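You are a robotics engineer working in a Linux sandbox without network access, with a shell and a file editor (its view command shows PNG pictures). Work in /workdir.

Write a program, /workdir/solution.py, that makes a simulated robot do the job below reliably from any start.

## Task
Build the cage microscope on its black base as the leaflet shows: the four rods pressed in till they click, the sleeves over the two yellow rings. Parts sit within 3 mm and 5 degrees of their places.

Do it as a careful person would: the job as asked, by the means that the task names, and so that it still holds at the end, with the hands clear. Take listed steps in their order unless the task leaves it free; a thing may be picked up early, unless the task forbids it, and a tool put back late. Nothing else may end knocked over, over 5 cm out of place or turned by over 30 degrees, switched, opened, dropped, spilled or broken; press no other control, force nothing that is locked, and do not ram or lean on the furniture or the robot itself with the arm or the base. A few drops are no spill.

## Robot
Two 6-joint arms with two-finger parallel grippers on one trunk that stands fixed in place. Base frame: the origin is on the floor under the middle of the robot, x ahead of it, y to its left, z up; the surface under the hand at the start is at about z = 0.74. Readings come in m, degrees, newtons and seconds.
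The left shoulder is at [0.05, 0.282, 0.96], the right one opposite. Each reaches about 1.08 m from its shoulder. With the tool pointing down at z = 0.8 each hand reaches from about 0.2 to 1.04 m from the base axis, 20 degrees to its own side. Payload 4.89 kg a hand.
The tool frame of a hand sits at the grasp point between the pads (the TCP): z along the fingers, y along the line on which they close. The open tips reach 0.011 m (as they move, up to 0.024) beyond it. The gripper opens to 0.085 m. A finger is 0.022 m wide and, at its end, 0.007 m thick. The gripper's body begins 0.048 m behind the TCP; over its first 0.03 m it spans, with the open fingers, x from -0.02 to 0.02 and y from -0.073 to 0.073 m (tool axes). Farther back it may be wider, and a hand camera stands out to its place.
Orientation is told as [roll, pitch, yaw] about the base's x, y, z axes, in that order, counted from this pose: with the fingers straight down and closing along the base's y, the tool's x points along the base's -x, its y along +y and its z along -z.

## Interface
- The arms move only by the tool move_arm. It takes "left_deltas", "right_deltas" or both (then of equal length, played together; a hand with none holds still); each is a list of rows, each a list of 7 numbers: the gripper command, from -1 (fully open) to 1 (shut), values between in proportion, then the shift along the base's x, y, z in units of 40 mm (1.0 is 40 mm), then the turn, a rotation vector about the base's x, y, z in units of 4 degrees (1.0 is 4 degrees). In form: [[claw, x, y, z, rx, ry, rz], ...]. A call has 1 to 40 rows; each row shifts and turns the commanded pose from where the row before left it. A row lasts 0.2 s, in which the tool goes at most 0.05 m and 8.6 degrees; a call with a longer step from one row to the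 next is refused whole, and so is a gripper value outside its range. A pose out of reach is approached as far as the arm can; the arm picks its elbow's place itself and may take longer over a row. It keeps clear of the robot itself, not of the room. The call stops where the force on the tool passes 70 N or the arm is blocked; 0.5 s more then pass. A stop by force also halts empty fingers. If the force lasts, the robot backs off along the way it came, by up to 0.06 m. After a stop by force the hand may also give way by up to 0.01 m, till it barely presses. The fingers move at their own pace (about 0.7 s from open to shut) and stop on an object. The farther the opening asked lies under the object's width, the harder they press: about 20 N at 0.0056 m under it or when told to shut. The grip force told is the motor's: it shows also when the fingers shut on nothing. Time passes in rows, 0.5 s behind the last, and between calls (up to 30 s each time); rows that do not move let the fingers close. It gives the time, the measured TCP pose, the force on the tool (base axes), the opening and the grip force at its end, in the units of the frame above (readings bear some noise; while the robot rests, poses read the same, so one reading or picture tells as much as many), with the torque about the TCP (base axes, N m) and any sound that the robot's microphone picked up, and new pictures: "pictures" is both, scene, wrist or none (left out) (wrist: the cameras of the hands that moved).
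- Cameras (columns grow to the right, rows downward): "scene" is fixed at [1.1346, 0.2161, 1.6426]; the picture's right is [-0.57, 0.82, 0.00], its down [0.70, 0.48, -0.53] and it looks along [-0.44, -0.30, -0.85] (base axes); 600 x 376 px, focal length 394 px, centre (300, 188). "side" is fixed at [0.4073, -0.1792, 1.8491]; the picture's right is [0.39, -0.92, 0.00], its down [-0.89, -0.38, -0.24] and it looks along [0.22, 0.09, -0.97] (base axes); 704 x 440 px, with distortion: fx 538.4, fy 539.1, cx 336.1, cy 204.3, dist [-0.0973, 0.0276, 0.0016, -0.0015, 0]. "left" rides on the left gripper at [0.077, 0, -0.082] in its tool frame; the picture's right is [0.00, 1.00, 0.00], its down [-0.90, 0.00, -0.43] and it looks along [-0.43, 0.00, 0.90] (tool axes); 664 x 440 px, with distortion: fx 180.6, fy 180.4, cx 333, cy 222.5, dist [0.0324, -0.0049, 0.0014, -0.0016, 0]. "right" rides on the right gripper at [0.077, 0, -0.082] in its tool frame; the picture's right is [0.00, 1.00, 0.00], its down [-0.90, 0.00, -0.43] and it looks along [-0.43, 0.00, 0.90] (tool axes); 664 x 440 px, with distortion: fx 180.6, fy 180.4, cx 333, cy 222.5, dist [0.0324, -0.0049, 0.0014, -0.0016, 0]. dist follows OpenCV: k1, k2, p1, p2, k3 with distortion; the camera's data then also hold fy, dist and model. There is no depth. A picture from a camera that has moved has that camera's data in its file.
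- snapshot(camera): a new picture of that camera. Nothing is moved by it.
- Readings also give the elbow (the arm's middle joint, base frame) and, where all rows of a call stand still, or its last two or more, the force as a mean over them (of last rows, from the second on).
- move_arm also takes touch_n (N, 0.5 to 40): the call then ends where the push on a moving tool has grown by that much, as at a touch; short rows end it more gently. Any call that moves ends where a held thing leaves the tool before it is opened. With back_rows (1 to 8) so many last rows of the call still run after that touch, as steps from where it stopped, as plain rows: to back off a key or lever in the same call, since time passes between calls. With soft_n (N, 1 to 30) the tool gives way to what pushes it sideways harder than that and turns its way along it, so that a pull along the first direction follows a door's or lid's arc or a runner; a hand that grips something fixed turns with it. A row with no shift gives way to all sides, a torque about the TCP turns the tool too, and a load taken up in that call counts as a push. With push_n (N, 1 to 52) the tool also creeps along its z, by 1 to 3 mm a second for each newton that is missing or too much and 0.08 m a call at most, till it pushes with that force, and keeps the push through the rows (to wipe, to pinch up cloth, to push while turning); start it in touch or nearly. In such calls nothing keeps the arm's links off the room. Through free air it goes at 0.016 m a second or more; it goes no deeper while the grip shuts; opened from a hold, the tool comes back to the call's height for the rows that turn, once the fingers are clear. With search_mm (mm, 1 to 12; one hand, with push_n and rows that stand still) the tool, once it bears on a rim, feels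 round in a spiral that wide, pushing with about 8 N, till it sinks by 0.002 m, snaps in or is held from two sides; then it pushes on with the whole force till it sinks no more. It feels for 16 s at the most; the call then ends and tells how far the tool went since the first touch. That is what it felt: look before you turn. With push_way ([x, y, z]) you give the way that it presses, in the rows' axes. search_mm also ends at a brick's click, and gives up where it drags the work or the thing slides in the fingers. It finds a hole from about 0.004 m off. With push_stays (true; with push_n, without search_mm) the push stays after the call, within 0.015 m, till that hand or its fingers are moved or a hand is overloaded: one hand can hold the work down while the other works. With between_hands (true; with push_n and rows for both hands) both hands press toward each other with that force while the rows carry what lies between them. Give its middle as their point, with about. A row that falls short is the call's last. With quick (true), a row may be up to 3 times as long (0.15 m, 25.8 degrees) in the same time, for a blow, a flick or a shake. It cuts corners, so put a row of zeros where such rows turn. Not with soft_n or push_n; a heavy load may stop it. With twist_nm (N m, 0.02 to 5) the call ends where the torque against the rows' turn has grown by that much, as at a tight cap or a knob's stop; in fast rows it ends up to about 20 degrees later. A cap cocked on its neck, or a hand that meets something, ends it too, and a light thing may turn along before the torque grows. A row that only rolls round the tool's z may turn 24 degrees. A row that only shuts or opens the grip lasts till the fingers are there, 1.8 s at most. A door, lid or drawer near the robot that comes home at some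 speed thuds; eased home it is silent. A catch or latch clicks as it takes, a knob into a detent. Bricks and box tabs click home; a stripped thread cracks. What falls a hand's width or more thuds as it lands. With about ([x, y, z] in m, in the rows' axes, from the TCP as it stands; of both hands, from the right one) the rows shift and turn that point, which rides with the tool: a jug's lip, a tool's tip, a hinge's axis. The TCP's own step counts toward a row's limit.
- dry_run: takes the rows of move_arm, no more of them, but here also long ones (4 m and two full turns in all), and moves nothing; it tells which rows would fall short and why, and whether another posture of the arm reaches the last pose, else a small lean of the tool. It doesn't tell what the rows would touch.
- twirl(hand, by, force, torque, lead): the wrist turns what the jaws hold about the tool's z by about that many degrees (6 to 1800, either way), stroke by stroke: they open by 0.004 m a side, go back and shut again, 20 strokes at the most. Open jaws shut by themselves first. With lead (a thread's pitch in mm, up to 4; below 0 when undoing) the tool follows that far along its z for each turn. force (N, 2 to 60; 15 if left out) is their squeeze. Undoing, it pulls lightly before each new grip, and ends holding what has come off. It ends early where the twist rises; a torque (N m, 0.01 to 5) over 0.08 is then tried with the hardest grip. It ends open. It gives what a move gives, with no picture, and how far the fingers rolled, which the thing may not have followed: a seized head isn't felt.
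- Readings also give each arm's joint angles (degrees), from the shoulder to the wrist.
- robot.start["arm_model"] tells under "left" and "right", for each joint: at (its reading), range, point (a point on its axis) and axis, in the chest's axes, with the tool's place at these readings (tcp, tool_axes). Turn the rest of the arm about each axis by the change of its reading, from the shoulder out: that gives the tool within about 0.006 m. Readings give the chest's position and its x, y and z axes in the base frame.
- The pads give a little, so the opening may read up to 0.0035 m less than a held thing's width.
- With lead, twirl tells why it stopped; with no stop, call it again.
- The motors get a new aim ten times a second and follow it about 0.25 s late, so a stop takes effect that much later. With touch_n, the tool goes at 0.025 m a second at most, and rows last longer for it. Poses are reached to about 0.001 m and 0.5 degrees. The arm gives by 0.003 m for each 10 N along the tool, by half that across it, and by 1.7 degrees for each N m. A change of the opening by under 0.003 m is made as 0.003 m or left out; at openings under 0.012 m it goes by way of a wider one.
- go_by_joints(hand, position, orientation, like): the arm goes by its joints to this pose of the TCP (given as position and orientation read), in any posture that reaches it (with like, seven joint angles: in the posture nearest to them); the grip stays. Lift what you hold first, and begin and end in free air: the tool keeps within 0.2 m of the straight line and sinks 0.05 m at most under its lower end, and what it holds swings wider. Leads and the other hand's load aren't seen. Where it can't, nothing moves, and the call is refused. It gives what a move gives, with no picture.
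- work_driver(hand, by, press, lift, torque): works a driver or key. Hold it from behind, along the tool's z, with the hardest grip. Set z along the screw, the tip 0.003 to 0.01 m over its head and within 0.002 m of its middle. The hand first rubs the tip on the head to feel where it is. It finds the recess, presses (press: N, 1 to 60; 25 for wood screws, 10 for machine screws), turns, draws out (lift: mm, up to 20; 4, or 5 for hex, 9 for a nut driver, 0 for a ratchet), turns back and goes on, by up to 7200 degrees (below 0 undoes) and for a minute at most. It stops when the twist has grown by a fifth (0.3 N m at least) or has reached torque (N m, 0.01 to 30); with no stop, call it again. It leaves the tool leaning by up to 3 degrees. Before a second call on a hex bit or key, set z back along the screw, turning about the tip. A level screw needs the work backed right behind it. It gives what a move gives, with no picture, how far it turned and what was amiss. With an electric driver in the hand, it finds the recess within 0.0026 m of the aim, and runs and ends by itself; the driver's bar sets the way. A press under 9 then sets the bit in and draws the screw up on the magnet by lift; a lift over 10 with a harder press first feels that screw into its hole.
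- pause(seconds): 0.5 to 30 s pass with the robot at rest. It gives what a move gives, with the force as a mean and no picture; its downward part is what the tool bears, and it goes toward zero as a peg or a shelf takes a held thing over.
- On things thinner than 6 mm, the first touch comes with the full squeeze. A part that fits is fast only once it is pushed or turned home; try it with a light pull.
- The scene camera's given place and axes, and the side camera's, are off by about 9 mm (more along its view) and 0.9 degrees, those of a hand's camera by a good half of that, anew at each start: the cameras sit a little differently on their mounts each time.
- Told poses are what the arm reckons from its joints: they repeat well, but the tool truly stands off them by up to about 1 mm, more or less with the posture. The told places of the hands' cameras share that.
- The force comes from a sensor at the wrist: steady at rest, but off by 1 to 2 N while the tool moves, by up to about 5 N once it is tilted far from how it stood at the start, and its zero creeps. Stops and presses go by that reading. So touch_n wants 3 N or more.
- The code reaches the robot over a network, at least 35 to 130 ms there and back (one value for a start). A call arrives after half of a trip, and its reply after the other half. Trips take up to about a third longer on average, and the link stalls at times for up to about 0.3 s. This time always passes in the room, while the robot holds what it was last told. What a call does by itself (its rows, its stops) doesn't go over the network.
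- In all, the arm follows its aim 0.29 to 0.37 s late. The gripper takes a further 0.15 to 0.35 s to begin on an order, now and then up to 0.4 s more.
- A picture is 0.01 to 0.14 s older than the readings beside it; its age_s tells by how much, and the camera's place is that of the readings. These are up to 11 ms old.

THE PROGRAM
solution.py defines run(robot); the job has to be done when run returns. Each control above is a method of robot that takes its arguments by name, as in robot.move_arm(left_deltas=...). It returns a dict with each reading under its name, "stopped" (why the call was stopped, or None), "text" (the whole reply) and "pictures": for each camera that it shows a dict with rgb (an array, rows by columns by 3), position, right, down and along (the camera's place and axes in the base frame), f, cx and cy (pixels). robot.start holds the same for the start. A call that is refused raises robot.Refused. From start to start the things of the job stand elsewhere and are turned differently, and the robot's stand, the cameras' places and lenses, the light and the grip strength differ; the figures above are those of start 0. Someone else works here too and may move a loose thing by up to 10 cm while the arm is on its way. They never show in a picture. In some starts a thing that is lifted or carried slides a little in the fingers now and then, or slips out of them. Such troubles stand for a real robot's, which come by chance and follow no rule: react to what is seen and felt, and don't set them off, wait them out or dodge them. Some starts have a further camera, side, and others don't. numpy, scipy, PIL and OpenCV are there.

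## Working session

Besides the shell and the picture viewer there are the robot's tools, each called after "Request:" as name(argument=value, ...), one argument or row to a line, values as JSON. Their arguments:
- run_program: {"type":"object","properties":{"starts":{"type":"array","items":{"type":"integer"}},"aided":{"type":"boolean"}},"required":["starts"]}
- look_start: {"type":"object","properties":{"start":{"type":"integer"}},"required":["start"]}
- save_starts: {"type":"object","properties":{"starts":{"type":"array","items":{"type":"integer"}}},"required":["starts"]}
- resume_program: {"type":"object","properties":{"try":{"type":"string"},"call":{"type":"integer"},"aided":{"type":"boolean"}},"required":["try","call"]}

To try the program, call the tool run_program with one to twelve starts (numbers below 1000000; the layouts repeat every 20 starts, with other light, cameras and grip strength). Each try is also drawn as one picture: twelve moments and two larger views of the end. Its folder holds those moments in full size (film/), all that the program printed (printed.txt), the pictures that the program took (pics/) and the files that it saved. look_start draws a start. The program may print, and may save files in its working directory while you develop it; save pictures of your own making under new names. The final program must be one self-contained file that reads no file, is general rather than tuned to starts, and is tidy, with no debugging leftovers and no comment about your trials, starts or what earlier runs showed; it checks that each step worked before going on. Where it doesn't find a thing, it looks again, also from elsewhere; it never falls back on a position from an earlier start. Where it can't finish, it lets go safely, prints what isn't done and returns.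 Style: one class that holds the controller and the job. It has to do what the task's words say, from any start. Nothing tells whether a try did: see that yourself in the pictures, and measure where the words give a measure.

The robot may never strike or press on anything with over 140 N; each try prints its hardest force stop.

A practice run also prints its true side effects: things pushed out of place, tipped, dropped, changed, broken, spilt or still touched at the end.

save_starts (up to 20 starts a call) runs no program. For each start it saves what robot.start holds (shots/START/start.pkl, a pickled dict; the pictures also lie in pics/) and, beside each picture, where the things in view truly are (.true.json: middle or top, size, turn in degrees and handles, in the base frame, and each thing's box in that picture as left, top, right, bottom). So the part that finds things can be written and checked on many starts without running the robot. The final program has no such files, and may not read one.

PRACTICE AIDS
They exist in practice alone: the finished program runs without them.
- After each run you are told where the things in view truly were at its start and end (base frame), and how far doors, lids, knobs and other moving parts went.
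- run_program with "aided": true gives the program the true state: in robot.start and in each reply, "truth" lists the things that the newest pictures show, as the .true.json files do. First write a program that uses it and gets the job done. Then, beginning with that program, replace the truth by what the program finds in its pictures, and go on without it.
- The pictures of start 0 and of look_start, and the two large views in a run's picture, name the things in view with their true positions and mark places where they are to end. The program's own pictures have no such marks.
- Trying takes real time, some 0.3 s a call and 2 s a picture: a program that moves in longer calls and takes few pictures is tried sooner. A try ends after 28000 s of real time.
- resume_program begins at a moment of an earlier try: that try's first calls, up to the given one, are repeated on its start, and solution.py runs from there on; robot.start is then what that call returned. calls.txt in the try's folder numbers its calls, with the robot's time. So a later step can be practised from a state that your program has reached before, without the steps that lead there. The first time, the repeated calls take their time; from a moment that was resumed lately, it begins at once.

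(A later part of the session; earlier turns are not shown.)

```bash
cd /workdir && ls -la . dev old1 && cat build.sh && wc -l dev/*.py && cat dev/vis.py
```

```text
.:
total 2340
drwxr-xr-x 10 agent agent    4096 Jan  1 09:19 .
drwxr-xr-x 22 root  root     4096 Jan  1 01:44 ..
drwxr-xr-x  2 agent agent    4096 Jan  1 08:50 __pycache__
-rw-r--r--  1 agent agent     448 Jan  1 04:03 bases.npy
-rwxr-xr-x  1 agent agent     207 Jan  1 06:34 build.sh
-rw-r--r--  1 agent agent    2514 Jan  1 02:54 cal0.py
-rw-r--r--  1 agent agent     176 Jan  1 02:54 cal0_left.npy
-rw-r--r--  1 agent agent     176 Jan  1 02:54 cal0_right.npy
-rw-r--r--  1 agent agent    1582 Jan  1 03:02 cal1.py
-rw-r--r--  1 agent agent     176 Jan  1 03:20 cal13_left.npy
-rw-r--r--  1 agent agent     176 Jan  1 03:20 cal13_right.npy
-rw-r--r--  1 agent agent    4277 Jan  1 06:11 cals.pkl
-rw-r--r--  1 agent agent 2148228 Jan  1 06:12 cols.pkl
drwxr-xr-x  3 agent agent    4096 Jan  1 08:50 dev
-rw-r--r--  1 agent agent    1660 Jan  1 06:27 ds.py
-rw-r--r--  1 agent agent    1422 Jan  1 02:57 fb.py
-rw-r--r--  1 agent agent    1148 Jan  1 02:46 geo.py
-rw-r--r--  1 agent agent     529 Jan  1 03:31 kin.py
-rwxr-xr-x  1 agent agent     160 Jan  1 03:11 last.sh
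-rw-r--r--  1 agent agent    2345 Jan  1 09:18 lg.py
-rw-r--r--  1 agent agent    1136 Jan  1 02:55 m1.py
-rw-r--r--  1 agent agent     749 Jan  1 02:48 mont.py
drwxr-xr-x  2 agent agent    4096 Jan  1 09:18 old1
-rw-r--r--  1 agent agent     542 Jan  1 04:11 ov.py
-rw-r--r--  1 agent agent     675 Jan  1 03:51 ph.py
drwxr-xr-x  2 agent agent    4096 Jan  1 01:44 pics
-rw-r--r--  1 agent agent     636 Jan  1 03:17 plotscan.py
drwxr-xr-x 43 agent agent    4096 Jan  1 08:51 runs
drwxr-xr-x 22 agent agent    4096 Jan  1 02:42 shots
-rw-r--r--  1 agent agent   58727 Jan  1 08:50 solution.py
drwxr-xr-x  3 agent agent    4096 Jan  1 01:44 start0
-rw-r--r--  1 agent agent     811 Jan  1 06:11 t1.py
-rw-r--r--  1 agent agent    2245 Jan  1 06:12 t2.py
-rw-r--r--  1 agent agent    1779 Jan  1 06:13 t3.py
-rw-r--r--  1 agent agent    1272 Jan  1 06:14 t4.py
-rw-r--r--  1 agent agent    2015 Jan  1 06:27 t5.py
-rw-r--r--  1 agent agent     790 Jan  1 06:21 t6.py
-rw-r--r--  1 agent agent    1386 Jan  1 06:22 t7.py
-rw-r--r--  1 agent agent     743 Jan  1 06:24 t8.py
-rw-r--r--  1 agent agent    1586 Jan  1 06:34 t9.py
-rw-r--r--  1 agent agent    1074 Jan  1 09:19 u1.py
-rw-r--r--  1 agent agent     964 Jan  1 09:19 u2.py
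-rw-r--r--  1 agent agent     988 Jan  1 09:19 u3.py
drwxr-xr-x  2 agent agent    4096 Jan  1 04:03 v
-rw-r--r--  1 agent agent    4092 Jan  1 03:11 xp.py
-rw-r--r--  1 agent agent     827 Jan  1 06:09 z1.py

dev:
total 140
drwxr-xr-x  3 agent agent  4096 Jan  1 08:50 .
drwxr-xr-x 10 agent agent  4096 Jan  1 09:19 ..
drwxr-xr-x  2 agent agent  4096 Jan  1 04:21 __pycache__
-rw-r--r--  1 agent agent  5175 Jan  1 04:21 core.py
-rw-r--r--  1 agent agent 30739 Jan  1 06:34 job.py
-rw-r--r--  1 agent agent 52445 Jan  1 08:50 main.py
-rw-r--r--  1 agent agent  3013 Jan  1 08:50 tail.py
-rw-r--r--  1 agent agent 27388 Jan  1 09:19 vis.py
-rw-r--r--  1 agent agent  3269 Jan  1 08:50 x_drop.py

old1:
total 140
drwxr-xr-x  2 agent agent  4096 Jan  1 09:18 .
drwxr-xr-x 10 agent agent  4096 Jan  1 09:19 ..
-rw-r--r--  1 agent agent  5175 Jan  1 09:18 core.py
-rw-r--r--  1 agent agent  1660 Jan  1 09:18 ds.py
-rw-r--r--  1 agent agent 30739 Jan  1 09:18 job.py
-rw-r--r--  1 agent agent  1308 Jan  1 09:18 lg.py
-rw-r--r--  1 agent agent 52445 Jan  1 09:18 main.py
-rw-r--r--  1 agent agent  3013 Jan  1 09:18 tail.py
-rw-r--r--  1 agent agent 21706 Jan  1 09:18 vis.py
-rw-r--r--  1 agent agent  3269 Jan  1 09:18 x_drop.py
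#!/bin/bash
cd /workdir; cat dev/vis.py dev/job.py > dev/main.py
if [ "$1" = final ]; then cp dev/main.py solution.py; else cat dev/main.py dev/tail.py $1 > solution.py; fi
python3 -m py_compile solution.py
    83 dev/core.py
   609 dev/job.py
  1050 dev/main.py
    54 dev/tail.py
   544 dev/vis.py
    48 dev/x_drop.py
  2388 total
"""Builds the cage microscope of the leaflet on its black base.

Lengths are in mm and angles in degrees. A pose is (x, y, z, yaw, roll, pitch), of the tool's grasp
point or of a thing's middle; at pitch 0 the fingers point down and a thing stands upright. Things
are found by fitting their outlines to the wrist cameras' pictures, and fits are finished by touch.
"""
from functools import lru_cache
from itertools import product
from types import SimpleNamespace as Record

import cv2
import numpy as np
from scipy.optimize import least_squares
from scipy.spatial.transform import Rotation

TABLE, DECK, ROD_TOP = 740.0, 760.0, 880.0
LOOSE_TOP = TABLE + 54
PALM = 48
PITCHES = (-35, 55)  # how far the tool can lean over the table: towards its camera, and away from it
BAY = np.array([[-218, -470], [146, 535]])  # the free table top round the base; the leaflet stands behind it
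PARKED = {'left': (450, 420, 1030, 0, 0, 0), 'right': (450, -420, 1030, 0, 0, 0)}

MIDDLE = (0, 0)
RINGS = [(20, -20), (-20, 20)]
ROD_HOLES = [(20, -20), (20, 20), (-20, -20), (-20, 20)]
RACK_HOLES = [(-67.5, 0), (-22.5, 0), (22.5, 0), (67.5, 0)]
RACK_TOP, RACK_FLOOR = TABLE + 36, TABLE + 6

# The leaflet: part, place on the base, and the heights of its foot over the deck where it enters and where it sits.
STEPS = [Record(name=name, place=place, rim=DECK + rim, seat=DECK + seat) for name, places, rim, seat in (
    ('lamp', [MIDDLE], 0, -15), ('diffuser', [MIDDLE], 11, 2.5), ('rod', ROD_HOLES, 0, -14),
    ('short sleeve', RINGS, 120, 0), ('green plate', [MIDDLE], 120, 25), ('cell', [MIDDLE], 35, 29),
    ('short sleeve', RINGS, 120, 35), ('red plate', [MIDDLE], 120, 60), ('objective', [MIDDLE], 70, 49),
    ('long sleeve', RINGS, 120, 70), ('blue plate', [MIDDLE], 120, 105), ('draw tube', [MIDDLE], 115, 101),
    ('eyepiece', [MIDDLE], 155, 137), ('cover', [MIDDLE], 177, 168)) for place in places]

# Ranges of log brightness, redness and blueness, all relative to the table.
COLOURS = {
    'black': ((-5, -0.10, -0.10), (-0.85, 0.06, 0.25)),
    'slate': ((-5, -0.20, 0.05), (-0.50, 0.02, 0.60)),
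    'grey': ((-0.55, -0.08, 0.09), (0.60, 0.00, 0.21)),
    'white': ((0.18, -0.09, 0.09), (1.00, 0.00, 0.22)),
    'steel': ((-0.80, -0.06, -0.20), (-0.30, 0.05, 0.20)),
    'brass': ((-0.90, 0.10, -0.70), (0.30, 0.30, -0.33)),
    'wood': ((-0.80, 0.10, -0.42), (0.05, 0.24, -0.15)),
    'orange': ((-0.90, 0.34, -0.85), (0.10, 0.66, -0.42)),
    'red': ((-1.20, 0.45, -0.55), (0.00, 1.40, -0.10)),
    'green': ((-1.30, -0.75, -0.30), (-0.10, -0.28, 0.10)),
    'blue': ((-1.20, -0.40, 0.50), (0.05, -0.14, 1.10)),
    'purple': ((-1.00, 0.07, 0.25), (0.00, 0.30, 0.70)),
}
COLOUR_SLACK = np.array([0.25, 0.06, 0.07])
NO_COLOUR = np.full((2, 3), 9)
UP = np.array([0, 0, 1, 0, 0, 0.0])


# ---------------------------------------------------------------- geometry

def pose_at(xy, z, yaw=0, roll=0, pitch=0):
    return np.array([xy[0], xy[1], z, yaw, roll, pitch], float)


def spin(yaw, roll=0, pitch=0):
    return Rotation.from_euler('ZXY', np.transpose([yaw, roll, pitch]), degrees=True).as_matrix()


def tool_axes(*angles):
    return spin(*angles) * [-1, 1, -1]


def angles_along(axis):
    """The yaw, roll and pitch that point a thing's top this way."""
    x, y, z = np.transpose(axis)
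    return np.degrees(np.transpose([np.arctan2(y, x), 0 * z, np.arctan2(np.hypot(x, y), z)]))


def turn_between(first, second):
    return Rotation.from_matrix(second @ first.T).as_rotvec(degrees=True)


def apart(first, second):
    return np.linalg.norm(np.asarray(first)[..., :2] - np.asarray(second)[..., :2], axis=-1)


def unit(vectors):
    return vectors / (np.linalg.norm(vectors, axis=-1, keepdims=True) + 1e-9)


def lattice(*ranges):
    return np.stack(np.meshgrid(*ranges, indexing='ij'), -1)


def level_grid(low, high, step, z):
    return lattice(np.arange(low[0], high[0], step), np.arange(low[1], high[1], step), [z])[:, :, 0]


def circle(radius, middle=MIDDLE, corners=36):
    angle = np.arange(corners) * 2 * np.pi / corners
    return np.c_[np.cos(angle), np.sin(angle)] * radius + middle


def rectangle(length, width):
    corners = np.array([[1, -1], [1, 1], [-1, 1], [-1, -1], [1, -1]]) * [length / 2, width / 2]
    return np.vstack([np.linspace(a, b, int(np.abs(b - a).max() / 3), endpoint=False)
                      for a, b in zip(corners, corners[1:])])


def raised(flat, z=0.0):
    return np.c_[flat, np.full(len(flat), z)]


def placed(points, poses):
    """Points (n, 3) carried to a pose, or to each of several."""
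    return points @ np.swapaxes(spin(*poses[..., 3:].T), -1, -2) + poses[..., None, :3]


def spot_on(pose, place):
    return placed(raised([place]), pose)[0, :2]


def climb(score, best, span, rounds, steps=7):
    """Coarse-to-fine grid search for the pose with the highest score."""
    for _ in range(rounds):
        offsets = lattice(*(np.linspace(-s, s, steps) if s else [0] for s in span))
        trials = best + offsets.reshape(-1, len(span))
        values = score(trials)
        best, span, steps = trials[values.argmax()], np.array(span) * 2.4 / (steps - 1), 7
    return best, values.max()


# ---------------------------------------------------------------- the hand's shape

def tip_reach(gap):
    """How far the finger tips stand out beyond the TCP."""
    return np.sqrt(57.5 ** 2 - (gap / 2 - 5.5) ** 2) - 33


def hand_blocks(gap):
    """The hand in its tool frame, as blocks of eight corners: fingers, palm, camera and wrist."""
    tip, inner = tip_reach(gap), gap / 2
    finger = [[(11, inner, inner + 7.5, tip), (11, inner, inner + 13, tip - 6)],
              [(11, inner, inner + 13, tip - 6), (11, inner, inner + 13, tip - 32)],
              [(14, inner, inner + 24, tip - 30), (19.5, 5, 56 + inner * 0.45, -PALM)]]
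    blocks = [[(x, side * y, z) for half, near, far, z in ends for x in (-half, half) for y in (near, far)]
              for ends in finger for side in (-1, 1)]
    for xs, ys, zs in (((-20, 20), (-73, 73), (-PALM, -84)), ((-57, 100), (-46, 46), (-84, -130)),
                       ((-48, 48), (-48, 48), (-130, -280))):
        blocks.append([(x, y, z) for z in zs for x in xs for y in ys])
    return np.array(blocks, float)


@lru_cache
def hand_points(gap, blocks=None):
    """Points all over the hand's surface, or over its first few blocks."""
    points = []
    for block in hand_blocks(gap)[:blocks].reshape(-1, 2, 2, 2, 3):
        shares = [np.linspace((1, 0), (0, 1), int(np.abs(np.diff(block, axis=k)).max() / 6) + 2) for k in range(3)]
        solid = np.einsum('ai,bj,ck,ijkx->abcx', *shares, block)
        points += [solid.take((0, -1), axis=k).reshape(-1, 3) for k in range(3)]
    return np.vstack(points)


# ---------------------------------------------------------------- the things' shapes

def prism(outline, bottom, top, side=None, face=None):
    """One piece of a shape; with no height it is a mark on a face. A number as outline is a diameter."""
    outline = circle(outline / 2, corners=12 + 4 * int(outline / 4)) if np.isscalar(outline) else outline
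    return Record(outline=outline, bottom=bottom, top=top, side=side, face=face or side)


def mark(outline, height, colour=None):
    return prism(outline, height, height, colour)


def edges_of(piece):
    """A piece's edges: both ends, the normals and colours of the two faces that meet there, and whether it is a rim."""
    start, stop = piece.outline, np.roll(piece.outline, -1, 0)
    outward = raised((stop - start) @ [[0, -1], [1, 0]])
    if piece.top == piece.bottom:
        way = (0, 0, 1 if piece.top else -1)
        return [(((*a, piece.top), (*b, piece.top)), (way, way), (None, None), True) for a, b in zip(start, stop)]
    levels = np.linspace(piece.bottom, piece.top, int((piece.top - piece.bottom) / 3) + 2)
    rims = [(((*a, z), (*b, z)), ((0, 0, way), out), (piece.face, piece.side), True)
            for z, way in ((piece.top, 1), (piece.bottom, -1)) for a, b, out in zip(start, stop, outward)]
    flanks = [(((*a, low), (*a, high)), (before, out), (piece.side, piece.side), False)
              for a, before, out in zip(start, np.roll(outward, 1, 0), outward) for low, high in zip(levels, levels[1:])]
    return rims + flanks


def kind(width, height, bite, shape, period=0, tilts=(0, 90, 180), two_ended=False):
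    """A kind of thing, held by its top bite mm. It looks the same every period degrees, or is round.

    It can rest at each of the tilts. A two-ended one is the same upside down.
    """
    edges = [(k, *edge) for k, piece in enumerate(shape) for edge in edges_of(piece)]
    owner, ends, normals, colours, rim = (np.array(column) for column in zip(*edges))
    middle = np.array([0, 0, height / 2])
    solids = [np.vstack([raised(piece.outline, piece.bottom), raised(piece.outline, piece.top)]) - middle
              for piece in shape if piece.top > piece.bottom]
    return Record(width=width, height=height, bite=bite, shape=shape, period=period, two_ended=two_ended,
                  tilts=tilts[:-1] if two_ended else tilts, solids=solids, corners=np.vstack(solids),
                  edges=Record(owner=owner, ends=ends - middle, normals=normals, colours=colours, rim=rim))


def block(length, width, height, colour):
    return kind(width, height, 0, [prism(rectangle(length, width), 0, height, colour)], period=180)


def plate(colour):
    holes = [mark(outline, z) for z in (0, 10) for outline in (20.3, *(circle(3.3, hole, 12) for hole in ROD_HOLES))]
    return kind(54, 10, 8, [prism(rectangle(54, 54), 0, 10, colour), *holes], period=90, two_ended=True)


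def sleeve(height, side, face):
    shape = [prism(14, 0, height - 0.6, side, face), mark(6.5, 0), mark(6.5, height - 0.6)]
    return kind(14, height, 15, shape, two_ended=True)


KINDS = {
    'base': kind(110, 20, 0, [prism(rectangle(110, 110), 0, 20), prism(rectangle(24, 152), 0, 6)]),
    'rack': block(175, 30, 35.7, 'wood'),
    'stand': block(158, 40, 18, 'wood'),
    'rod': kind(6, 134, 65, [prism(6, 0.8, 133.2), mark(4.4, 0), mark(4.4, 134)], two_ended=True),
    'lamp': kind(24, 26, 9, [prism(24, 0, 26, 'brass'), mark(17.4, 26, 'white'), mark(5.2, 26)]),
    'diffuser': kind(30.5, 11, 9, [prism(30.5, 0, 10.2, None, 'white'), mark(24.8, 0)]),
    'short sleeve': sleeve(25, 'black', 'slate'),
    'long sleeve': sleeve(35, 'brass', 'brass'),
    'green plate': plate('green'),
    'red plate': plate('red'),
    'blue plate': plate('blue'),
    'cell': kind(26.7, 15, 4.5, [prism(26.7, 6, 15, 'purple'), prism(20, 0, 6, 'purple'), mark(16.2, 15, 'white')],
                 tilts=(0, 61, 90, 180)),
    'objective': kind(26.3, 33, 11, [prism(26.3, 20, 33, 'steel', 'grey'), prism(20, 0, 20, 'steel'),
                                     mark(17.6, 33, 'slate'), mark(10, 33)], tilts=(0, 79, 180)),
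    'draw tube': kind(29.7, 54, 22, [prism(29.7, 14, 53.3, 'black', 'slate'), prism(20, 0, 14, 'black'),
                                     mark(23.2, 53.3)]),
    'eyepiece': kind(28.3, 40, 19, [prism(28.3, 18, 40, 'grey'), prism(23, 0, 18, 'steel'),
                                    mark(21.8, 40, 'slate'), mark(14.8, 40)]),
< truncated lines 324-361 >
...urn bent * view.focal + view.centre


def sample(image, pixels):
    return cv2.remap(image, np.asarray(pixels, np.float32), None, cv2.INTER_LINEAR)


def mounted(view, mount):
    """The view with its camera shifted and turned on its mount."""
    origin, axes = view.told
    turn = Rotation.from_rotvec(mount[3:], degrees=True).as_matrix()
    return Record(**{**vars(view), 'origin': origin + mount[:3] @ axes, 'axes': turn.T @ axes})


def masked(view, bodies):
    """The view less the pixels that these convex bodies cover."""
    clear = view.clear.copy()
    for corners in bodies:
        hull = cv2.convexHull(project(view, corners).round().astype(np.int32))
        cv2.polylines(cv2.fillConvexPoly(clear, hull, 0), [hull], True, 0, 2)
    return Record(**{**vars(view), 'clear': clear})


def make_view(picture, mount, tool, gap, middle):
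    """A picture with its camera, the pixels that the hand leaves clear, and its colours relative to the table."""
    told = np.array(picture['position']) * 1e3, np.array([picture[k] for k in ('right', 'down', 'along')])
    rgb = np.asarray(picture['rgb'], np.float32) + 6
    view = Record(told=told, focal=np.array([picture['f'], picture.get('fy', picture['f'])]), rgb=rgb,
                  centre=np.array([picture['cx'], picture['cy']]), dist=picture.get('dist', np.zeros(5)),
                  clear=np.ones(rgb.shape[:2], np.float32))
    view = masked(mounted(view, mount), tool[0] + hand_blocks(gap)[:7] @ tool[1].T)

    pixels = project(view, level_grid(*(BAY + middle[:2]), 8, TABLE))
    on_table = sample(rgb, pixels)[sample(view.clear, pixels) > 0.99]
    table = np.median(on_table if len(on_table) else rgb[view.clear > 0], axis=0)
    small = cv2.resize(rgb / table, None, fx=0.25, fy=0.25, interpolation=cv2.INTER_AREA)
    level = small.mean(-1, keepdims=True)
    plain = (np.abs(small / level - 1).max(-1, keepdims=True) < 0.06) & (np.abs(np.log(level)) < 0.3)
    weight = cv2.GaussianBlur(plain.astype(np.float32), (0, 0), 8)[..., None]
    light = (cv2.GaussianBlur(small * plain, (0, 0), 8) + 0.02) / (weight + 0.02)
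    ratio = rgb / table / cv2.resize(light, view.clear.shape[::-1])
    red, green, blue = np.moveaxis(ratio, -1, 0) / (ratio.mean(-1) + 0.1)
    view.tint = np.dstack([np.log(ratio.mean(-1)), red - green, blue - (red + green) / 2])
    view.soft = cv2.GaussianBlur(np.sqrt(ratio), (0, 0), 0.7)
    return view


def likeness(tint, low, high):
    excess = np.maximum(low - tint, tint - high) / COLOUR_SLACK
    return np.clip(1 - excess.max(-1), 0, 1)


# ---------------------------------------------------------------- the base and the cameras' mounts

def find_base(view):
    """The pose at which the view is most like a dark square with two bright rings, and how like."""
    grid = level_grid((350, -450), (1050, 400), 2.0, DECK)
    seen = sample(view.rgb[..., :2].min(-1), project(view, grid))
    results = []
    for yaw in range(-20, 21, 2):
        local = level_grid((-70, -70), (71, 71), 2.0, 0) @ spin(yaw)
        pattern = 0.5 * (np.abs(local).max(-1) > 55) + sum(np.abs(apart(local, ring) - 8.3) < 1.8 for ring in RINGS)
        match = cv2.matchTemplate(seen, cv2.GaussianBlur(pattern.astype(np.float32), (0, 0), 0.8), cv2.TM_CCOEFF_NORMED)
        results.append((pose_at(grid[35:-35, 35:-35].reshape(-1, 3)[match.argmax()], DECK, yaw), match.max()))
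    return max(results, key=lambda result: result[1])


def find_rings(view, base):
    """The pixels of the two yellow rings' middles, or None unless both rings show whole."""
    yellow = cv2.GaussianBlur(view.rgb[..., :2].min(-1) - view.rgb[..., 2], (0, 0), 1.0)

    def yellowness(middles):
        points = raised(np.vstack([circle(r, middle) for middle in middles for r in (7.3, 8.3, 9.3)]))
        return lambda poses: sample(yellow, project(view, placed(points, poses))).mean(1)

    base, _ = climb(yellowness(RINGS), base, (24, 24, 0, 0, 0, 0), 1, steps=33)
    middles = []
    for ring in RINGS:
        pose, level = climb(yellowness([MIDDLE]), pose_at(spot_on(base, ring), DECK), (3, 3, 0, 0, 0, 0), 5)
        along = sample(yellow * view.clear, [project(view, placed(raised(circle(8.3)), pose))])
        if level < 25 or along.min() < 0.4 * level:
            return None
        middles.append(project(view, pose[:3]))
    return middles


def calibrate(views, base):
    """The camera's mount and the base's pose that best explain the rings in all views, and the misfit in pixels."""
    seen = [(view, pixels) for view in views if (pixels := find_rings(view, base)) is not None]

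    def misfit(x):
        middles = placed(raised(RINGS, 0.2), pose_at(x[6:8], DECK, x[8]))
        return np.concatenate([(project(mounted(view, x[:6]), middles) - pixels).ravel() for view, pixels in seen]
                              + [x[:6] / 60])

    result = least_squares(misfit, np.r_[np.zeros(6), base[[0, 1, 3]]], loss='soft_l1', f_scale=0.3)
    spread = np.sqrt(np.mean(result.fun ** 2)) if len(seen) >= 5 else np.inf
    return result.x[:6], pose_at(result.x[6:8], DECK, result.x[8]), spread


# ---------------------------------------------------------------- fitting shapes to pictures

def contour(view, item, above=0):
    """The edges of a thing that show in the view, from some height up: middles, normals, colours within and weights."""
    edges, solids, axes = item.kind.edges, item.kind.solids, spin(*item.pose[3:])
    eye = (view.origin - item.pose[:3]) @ axes
    facing = np.einsum('nij,nj->ni', edges.normals, eye - edges.ends[:, 0]) > 0
    outline = facing[:, 0] != facing[:, 1]
    shown = outline | (edges.rim & facing[:, 0])
    owner, ends, facing, outline = edges.owner[shown], edges.ends[shown], facing[shown], outline[shown]
    points = ends.mean(1)
    first, last = (project(view, placed(ends[:, k], item.pose)) for k in (0, 1))
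    middle = (first + last) / 2
    length = apart(first, last) * (sample(view.clear, [middle])[0] > 0.99) * (placed(points, item.pose)[:, 2] > above)
    cores = project(view, placed(np.array([solid.mean(0) for solid in solids]), item.pose))
    normal = unit(last - first) @ [[0, -1], [1, 0]]
    normal *= np.sign((normal * (middle - cores[np.minimum(owner, len(solids) - 1)])).sum(1))[:, None]
    crisp, outer = edges.normals[shown, 0] @ axes[2] * edges.rim[shown] > -0.7, outline.copy()
    for k, solid in enumerate(solids):
        rim = (owner == k) & outline
        covered = (owner != k) & (((middle[:, None] - middle[rim]) * normal[rim]).sum(-1).max(1, initial=-1) < 0)
        outer &= ~covered
        crisp &= ~(covered & (owner < len(solids)) & ((eye[2] - points[:, 2]) * (solid[:, 2].mean() - points[:, 2]) > 0))
    names = np.where(facing[:, 0], *edges.colours[shown].T)
    if abs(axes[2, 2]) < 0.7:
        names[names == 'steel'] = 'grey'  # lying steel mirrors the ceiling, standing steel the table
    low, high = np.moveaxis([COLOURS.get(name, NO_COLOUR) for name in names], 1, 0)
    return Record(view=view, points=points, normal=normal, low=low, high=high,
                  coloured=length * outer * names.astype(bool), crisp=length * crisp)


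def colour_score(contours, poses):
    """The share of the contours that has the right colour inside, and another or a much lighter one outside."""
    total = 0
    for c in contours:
        pixels = project(c.view, placed(c.points, poses))
        inner, outer = (sample(c.view.tint, pixels + d * c.normal) for d in (-1.5, 2.5))
        same_shade = np.clip(1.6 - 4 * (outer[..., 0] - inner[..., 0]), 0, 1)
        total = total + (likeness(inner, c.low, c.high) - likeness(outer, c.low, c.high) * same_shade) @ c.coloured
    return total / (sum(c.coloured.sum() for c in contours) + 10)


def edge_gain(contours, poses, noise=0.1):
    """How much the contours explain: the sum of the steps of colour across them, less what noise would give."""
    total = 0
    for c in contours:
        pixels = project(c.view, placed(c.points, poses))
        step = sample(c.view.soft, pixels + 0.6 * c.normal) - sample(c.view.soft, pixels - 0.6 * c.normal)
        total = total + (np.linalg.norm(step, axis=-1) ** 0.7 - noise) @ c.crisp
    return total


def edge_score(contours, poses):
    """The mean step of colour across the contours."""
    return edge_gain(contours, poses, 0) / (sum(c.crisp.sum() for c in contours) + 10)


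def ridge_score(contours, poses):
    """The share of a rod's length at which the views show a steel line, less the share at which it runs on beyond."""
    stations = np.r_[-84, -78, -72, np.linspace(-64, 64, 18), 72, 78, 84]
    axis = placed(lattice([0], [0], stations)[0, 0], poses)
    way, inside = unit(axis[:, -1:] - axis[:, :1]), np.abs(stations) < 67
    total, count = 0, 3
    for view in (c.view for c in contours):
        pixels = project(view, axis)
        across = project(view, axis + unit(np.cross(way, axis - view.origin))) - pixels
        left, right, *middles = (sample(view.soft, pixels + d * across) for d in (-5.5, 5.5, -1.7, 0, 1.7))
        ridge = np.mean([np.tanh(np.sqrt(np.maximum(((m - left) * (m - right)).sum(-1), 0)) / 0.07) for m in middles], 0)
        steely = np.maximum(likeness(sample(view.tint, pixels), *COLOURS['grey']), np.abs(way[..., 2]))
        weight = sample(view.clear, pixels)
        total, count = total + (ridge * steely * weight) @ np.where(inside, 1, -2), count + weight @ inside
    return total / count


def presence(item):
    return ridge_score if item.name == 'rod' else colour_score


def fit(views, item, score, shift=(0, 0, 0), turn=(0, 0, 0), rounds=1, steps=7, above=0):
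    """The thing shifted and turned, by so much at most, to where it scores best in the views."""
    contours = [contour(view, item, above) for view in views]
    return thing(item.name, *climb(lambda poses: score(contours, poses), item.pose, (*shift, *turn), rounds, steps))


def slide(views, item, score, reach, rounds):
    """The same for a thing that stays as it rests, and only slides and turns on its support."""
    return fit(views, item, score, (reach, reach, 0), (2 * reach * has_heading(item), 0, 0), rounds)


def tumble(views, item, score, reaches):
    """The same for a thing that may lean on others in any way."""
    for reach in reaches:
        item = fit(views, item, score, shift=[reach] * 3, rounds=2)
        item = fit(views, item, score, turn=[reach * 90 / max(item.kind.width, item.kind.height)] * 3, rounds=2)
    return item


def rests_near(views, name, spot, tilts, reach):
    """For each way to rest, the best pose by colour within reach of a spot on a support."""
    found = []
    for tilt in tilts:
        period = 360 if tilt % 180 else KINDS[name].period
        tries = [fit(views, resting(name, spot, spot[2], yaw, tilt), colour_score, (reach, reach, 0),
                     steps=2 * int(reach / 3) + 1) for yaw in range(0, period or 1, 20)]
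        found.append(slide(views, max(tries, key=lambda item: item.score), colour_score, 4, 3))
    return found


def nearest_views(views, point, count=4):
    """The nearest of the views that show a point well."""
    around = [point[:3] + raised(circle(20))]
    shown = [view for view in views if apart(view.origin, point) < 300
             and sample(view.clear, project(view, np.array(around))).mean() > 0.55]
    return sorted(shown, key=lambda view: np.linalg.norm((view.origin - point[:3]) * [1, 1, 0.5]))[:count]


def colour_spots(views, grid, colours, blur):
    """The cells of a grid where the views agree on a patch of these colours, the clearest first."""
    votes, voters = 0, 1e-12
    for view in views:
        pixels = project(view, grid)
        weight = sample(view.clear, pixels) / np.linalg.norm(grid - view.origin, axis=-1) ** 3
        tint = sample(view.tint, pixels)
        votes = votes + weight * np.max([likeness(tint, *COLOURS[colour]) for colour in colours], axis=0)
        voters = voters + weight
    votes = cv2.GaussianBlur(votes / voters, (0, 0), blur) - 0.5 * cv2.GaussianBlur(votes / voters, (0, 0), 3 * blur)
    peaks = (votes > 0.15) & (votes == cv2.dilate(votes, np.ones((9, 9))))
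    return [tuple(cell) for cell in np.argwhere(peaks)[np.argsort(-votes[peaks])]]


def sightings(views, name, ground, fallen):
    """Every place where the views may show such a thing: standing on the table, or fallen anywhere on the ground."""
    sought, spots = KINDS[name], []
    tops = {piece.face for piece in sought.shape} - {'steel'}
    bodies = {colour for piece in sought.shape[:len(sought.solids)] for colour in (piece.side, piece.face)}
    blur = max(sought.width, np.ptp(sought.corners[:, 0]) / 2) / 8
    for height, colours in ((sought.height, tops), (min(sought.width, sought.height) / 2, bodies)):
        cells = colour_spots(views, ground + [0, 0, height], colours - {None}, blur)
        for spot in [ground[cell] for cell in cells if fallen or ground[cell][2] <= TABLE][:12]:
            if all(np.linalg.norm(spot - other) > 7 for other in spots):
                spots.append(spot)
    if fallen and 'black' in bodies:
        spots += [spot for spot in ground[::9, ::9].reshape(-1, 3) if spot[2] == DECK]
    return [item for spot in spots if len(near := nearest_views(views, spot)) > 1
            for item in rests_near(near, name, spot, sought.tilts if fallen else [0], 30 if sought.period == 180 else 12)]


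def fallen_rods(views, ground):
    """Every place where the views may show a fallen rod: a line in one view, raised at both ends till all agree."""
    grid, found = level_grid(ground[0, 0], ground[-1, -1], 1.0, TABLE + 8), []
    levels = lattice(*[np.r_[3:26:2.5, 28:60:4]] * 2).reshape(-1, 2, 1) + TABLE
    for view in views:
        pixels = project(view, grid)
        image = np.clip(sample(view.soft, pixels)[..., 2] * 160, 0, 255) * (apart(grid, view.origin) < 260)
        lines = cv2.createLineSegmentDetector().detect(image.astype(np.uint8))[0]
        for line in lines.reshape(-1, 2, 2)[..., ::-1] if lines is not None else []:
            ends = raised(line) + grid[0, 0]
            if apart(*ends) < 25 or len(near := nearest_views(views, ends.mean(0))) < 2:
                continue
            seen = fit([view], thing('rod', np.r_[ends.mean(0), angles_along(ends[1] - ends[0])]), ridge_score, (4, 4, 0))
            if seen.score > 0.15:
                rays = ends - ends.mean(0) + seen.pose[:3] - view.origin
                lifted = view.origin + rays * (levels - view.origin[2]) / rays[:, 2:]
                axes = unit(lifted[:, 1] - lifted[:, 0])
                poses = np.vstack([np.c_[lifted.mean(1) + along * axes, angles_along(axes)] for along in range(-48, 49, 16)])
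                poses = poses[poses[:, 2] - 67 * np.abs(np.cos(np.radians(poses[:, 5]))) > TABLE]
                best = poses[ridge_score([Record(view=other) for other in near], poses).argmax()]
                found.append(tumble(near, thing('rod', best), ridge_score, (6, 4, 2)))
    return found
```

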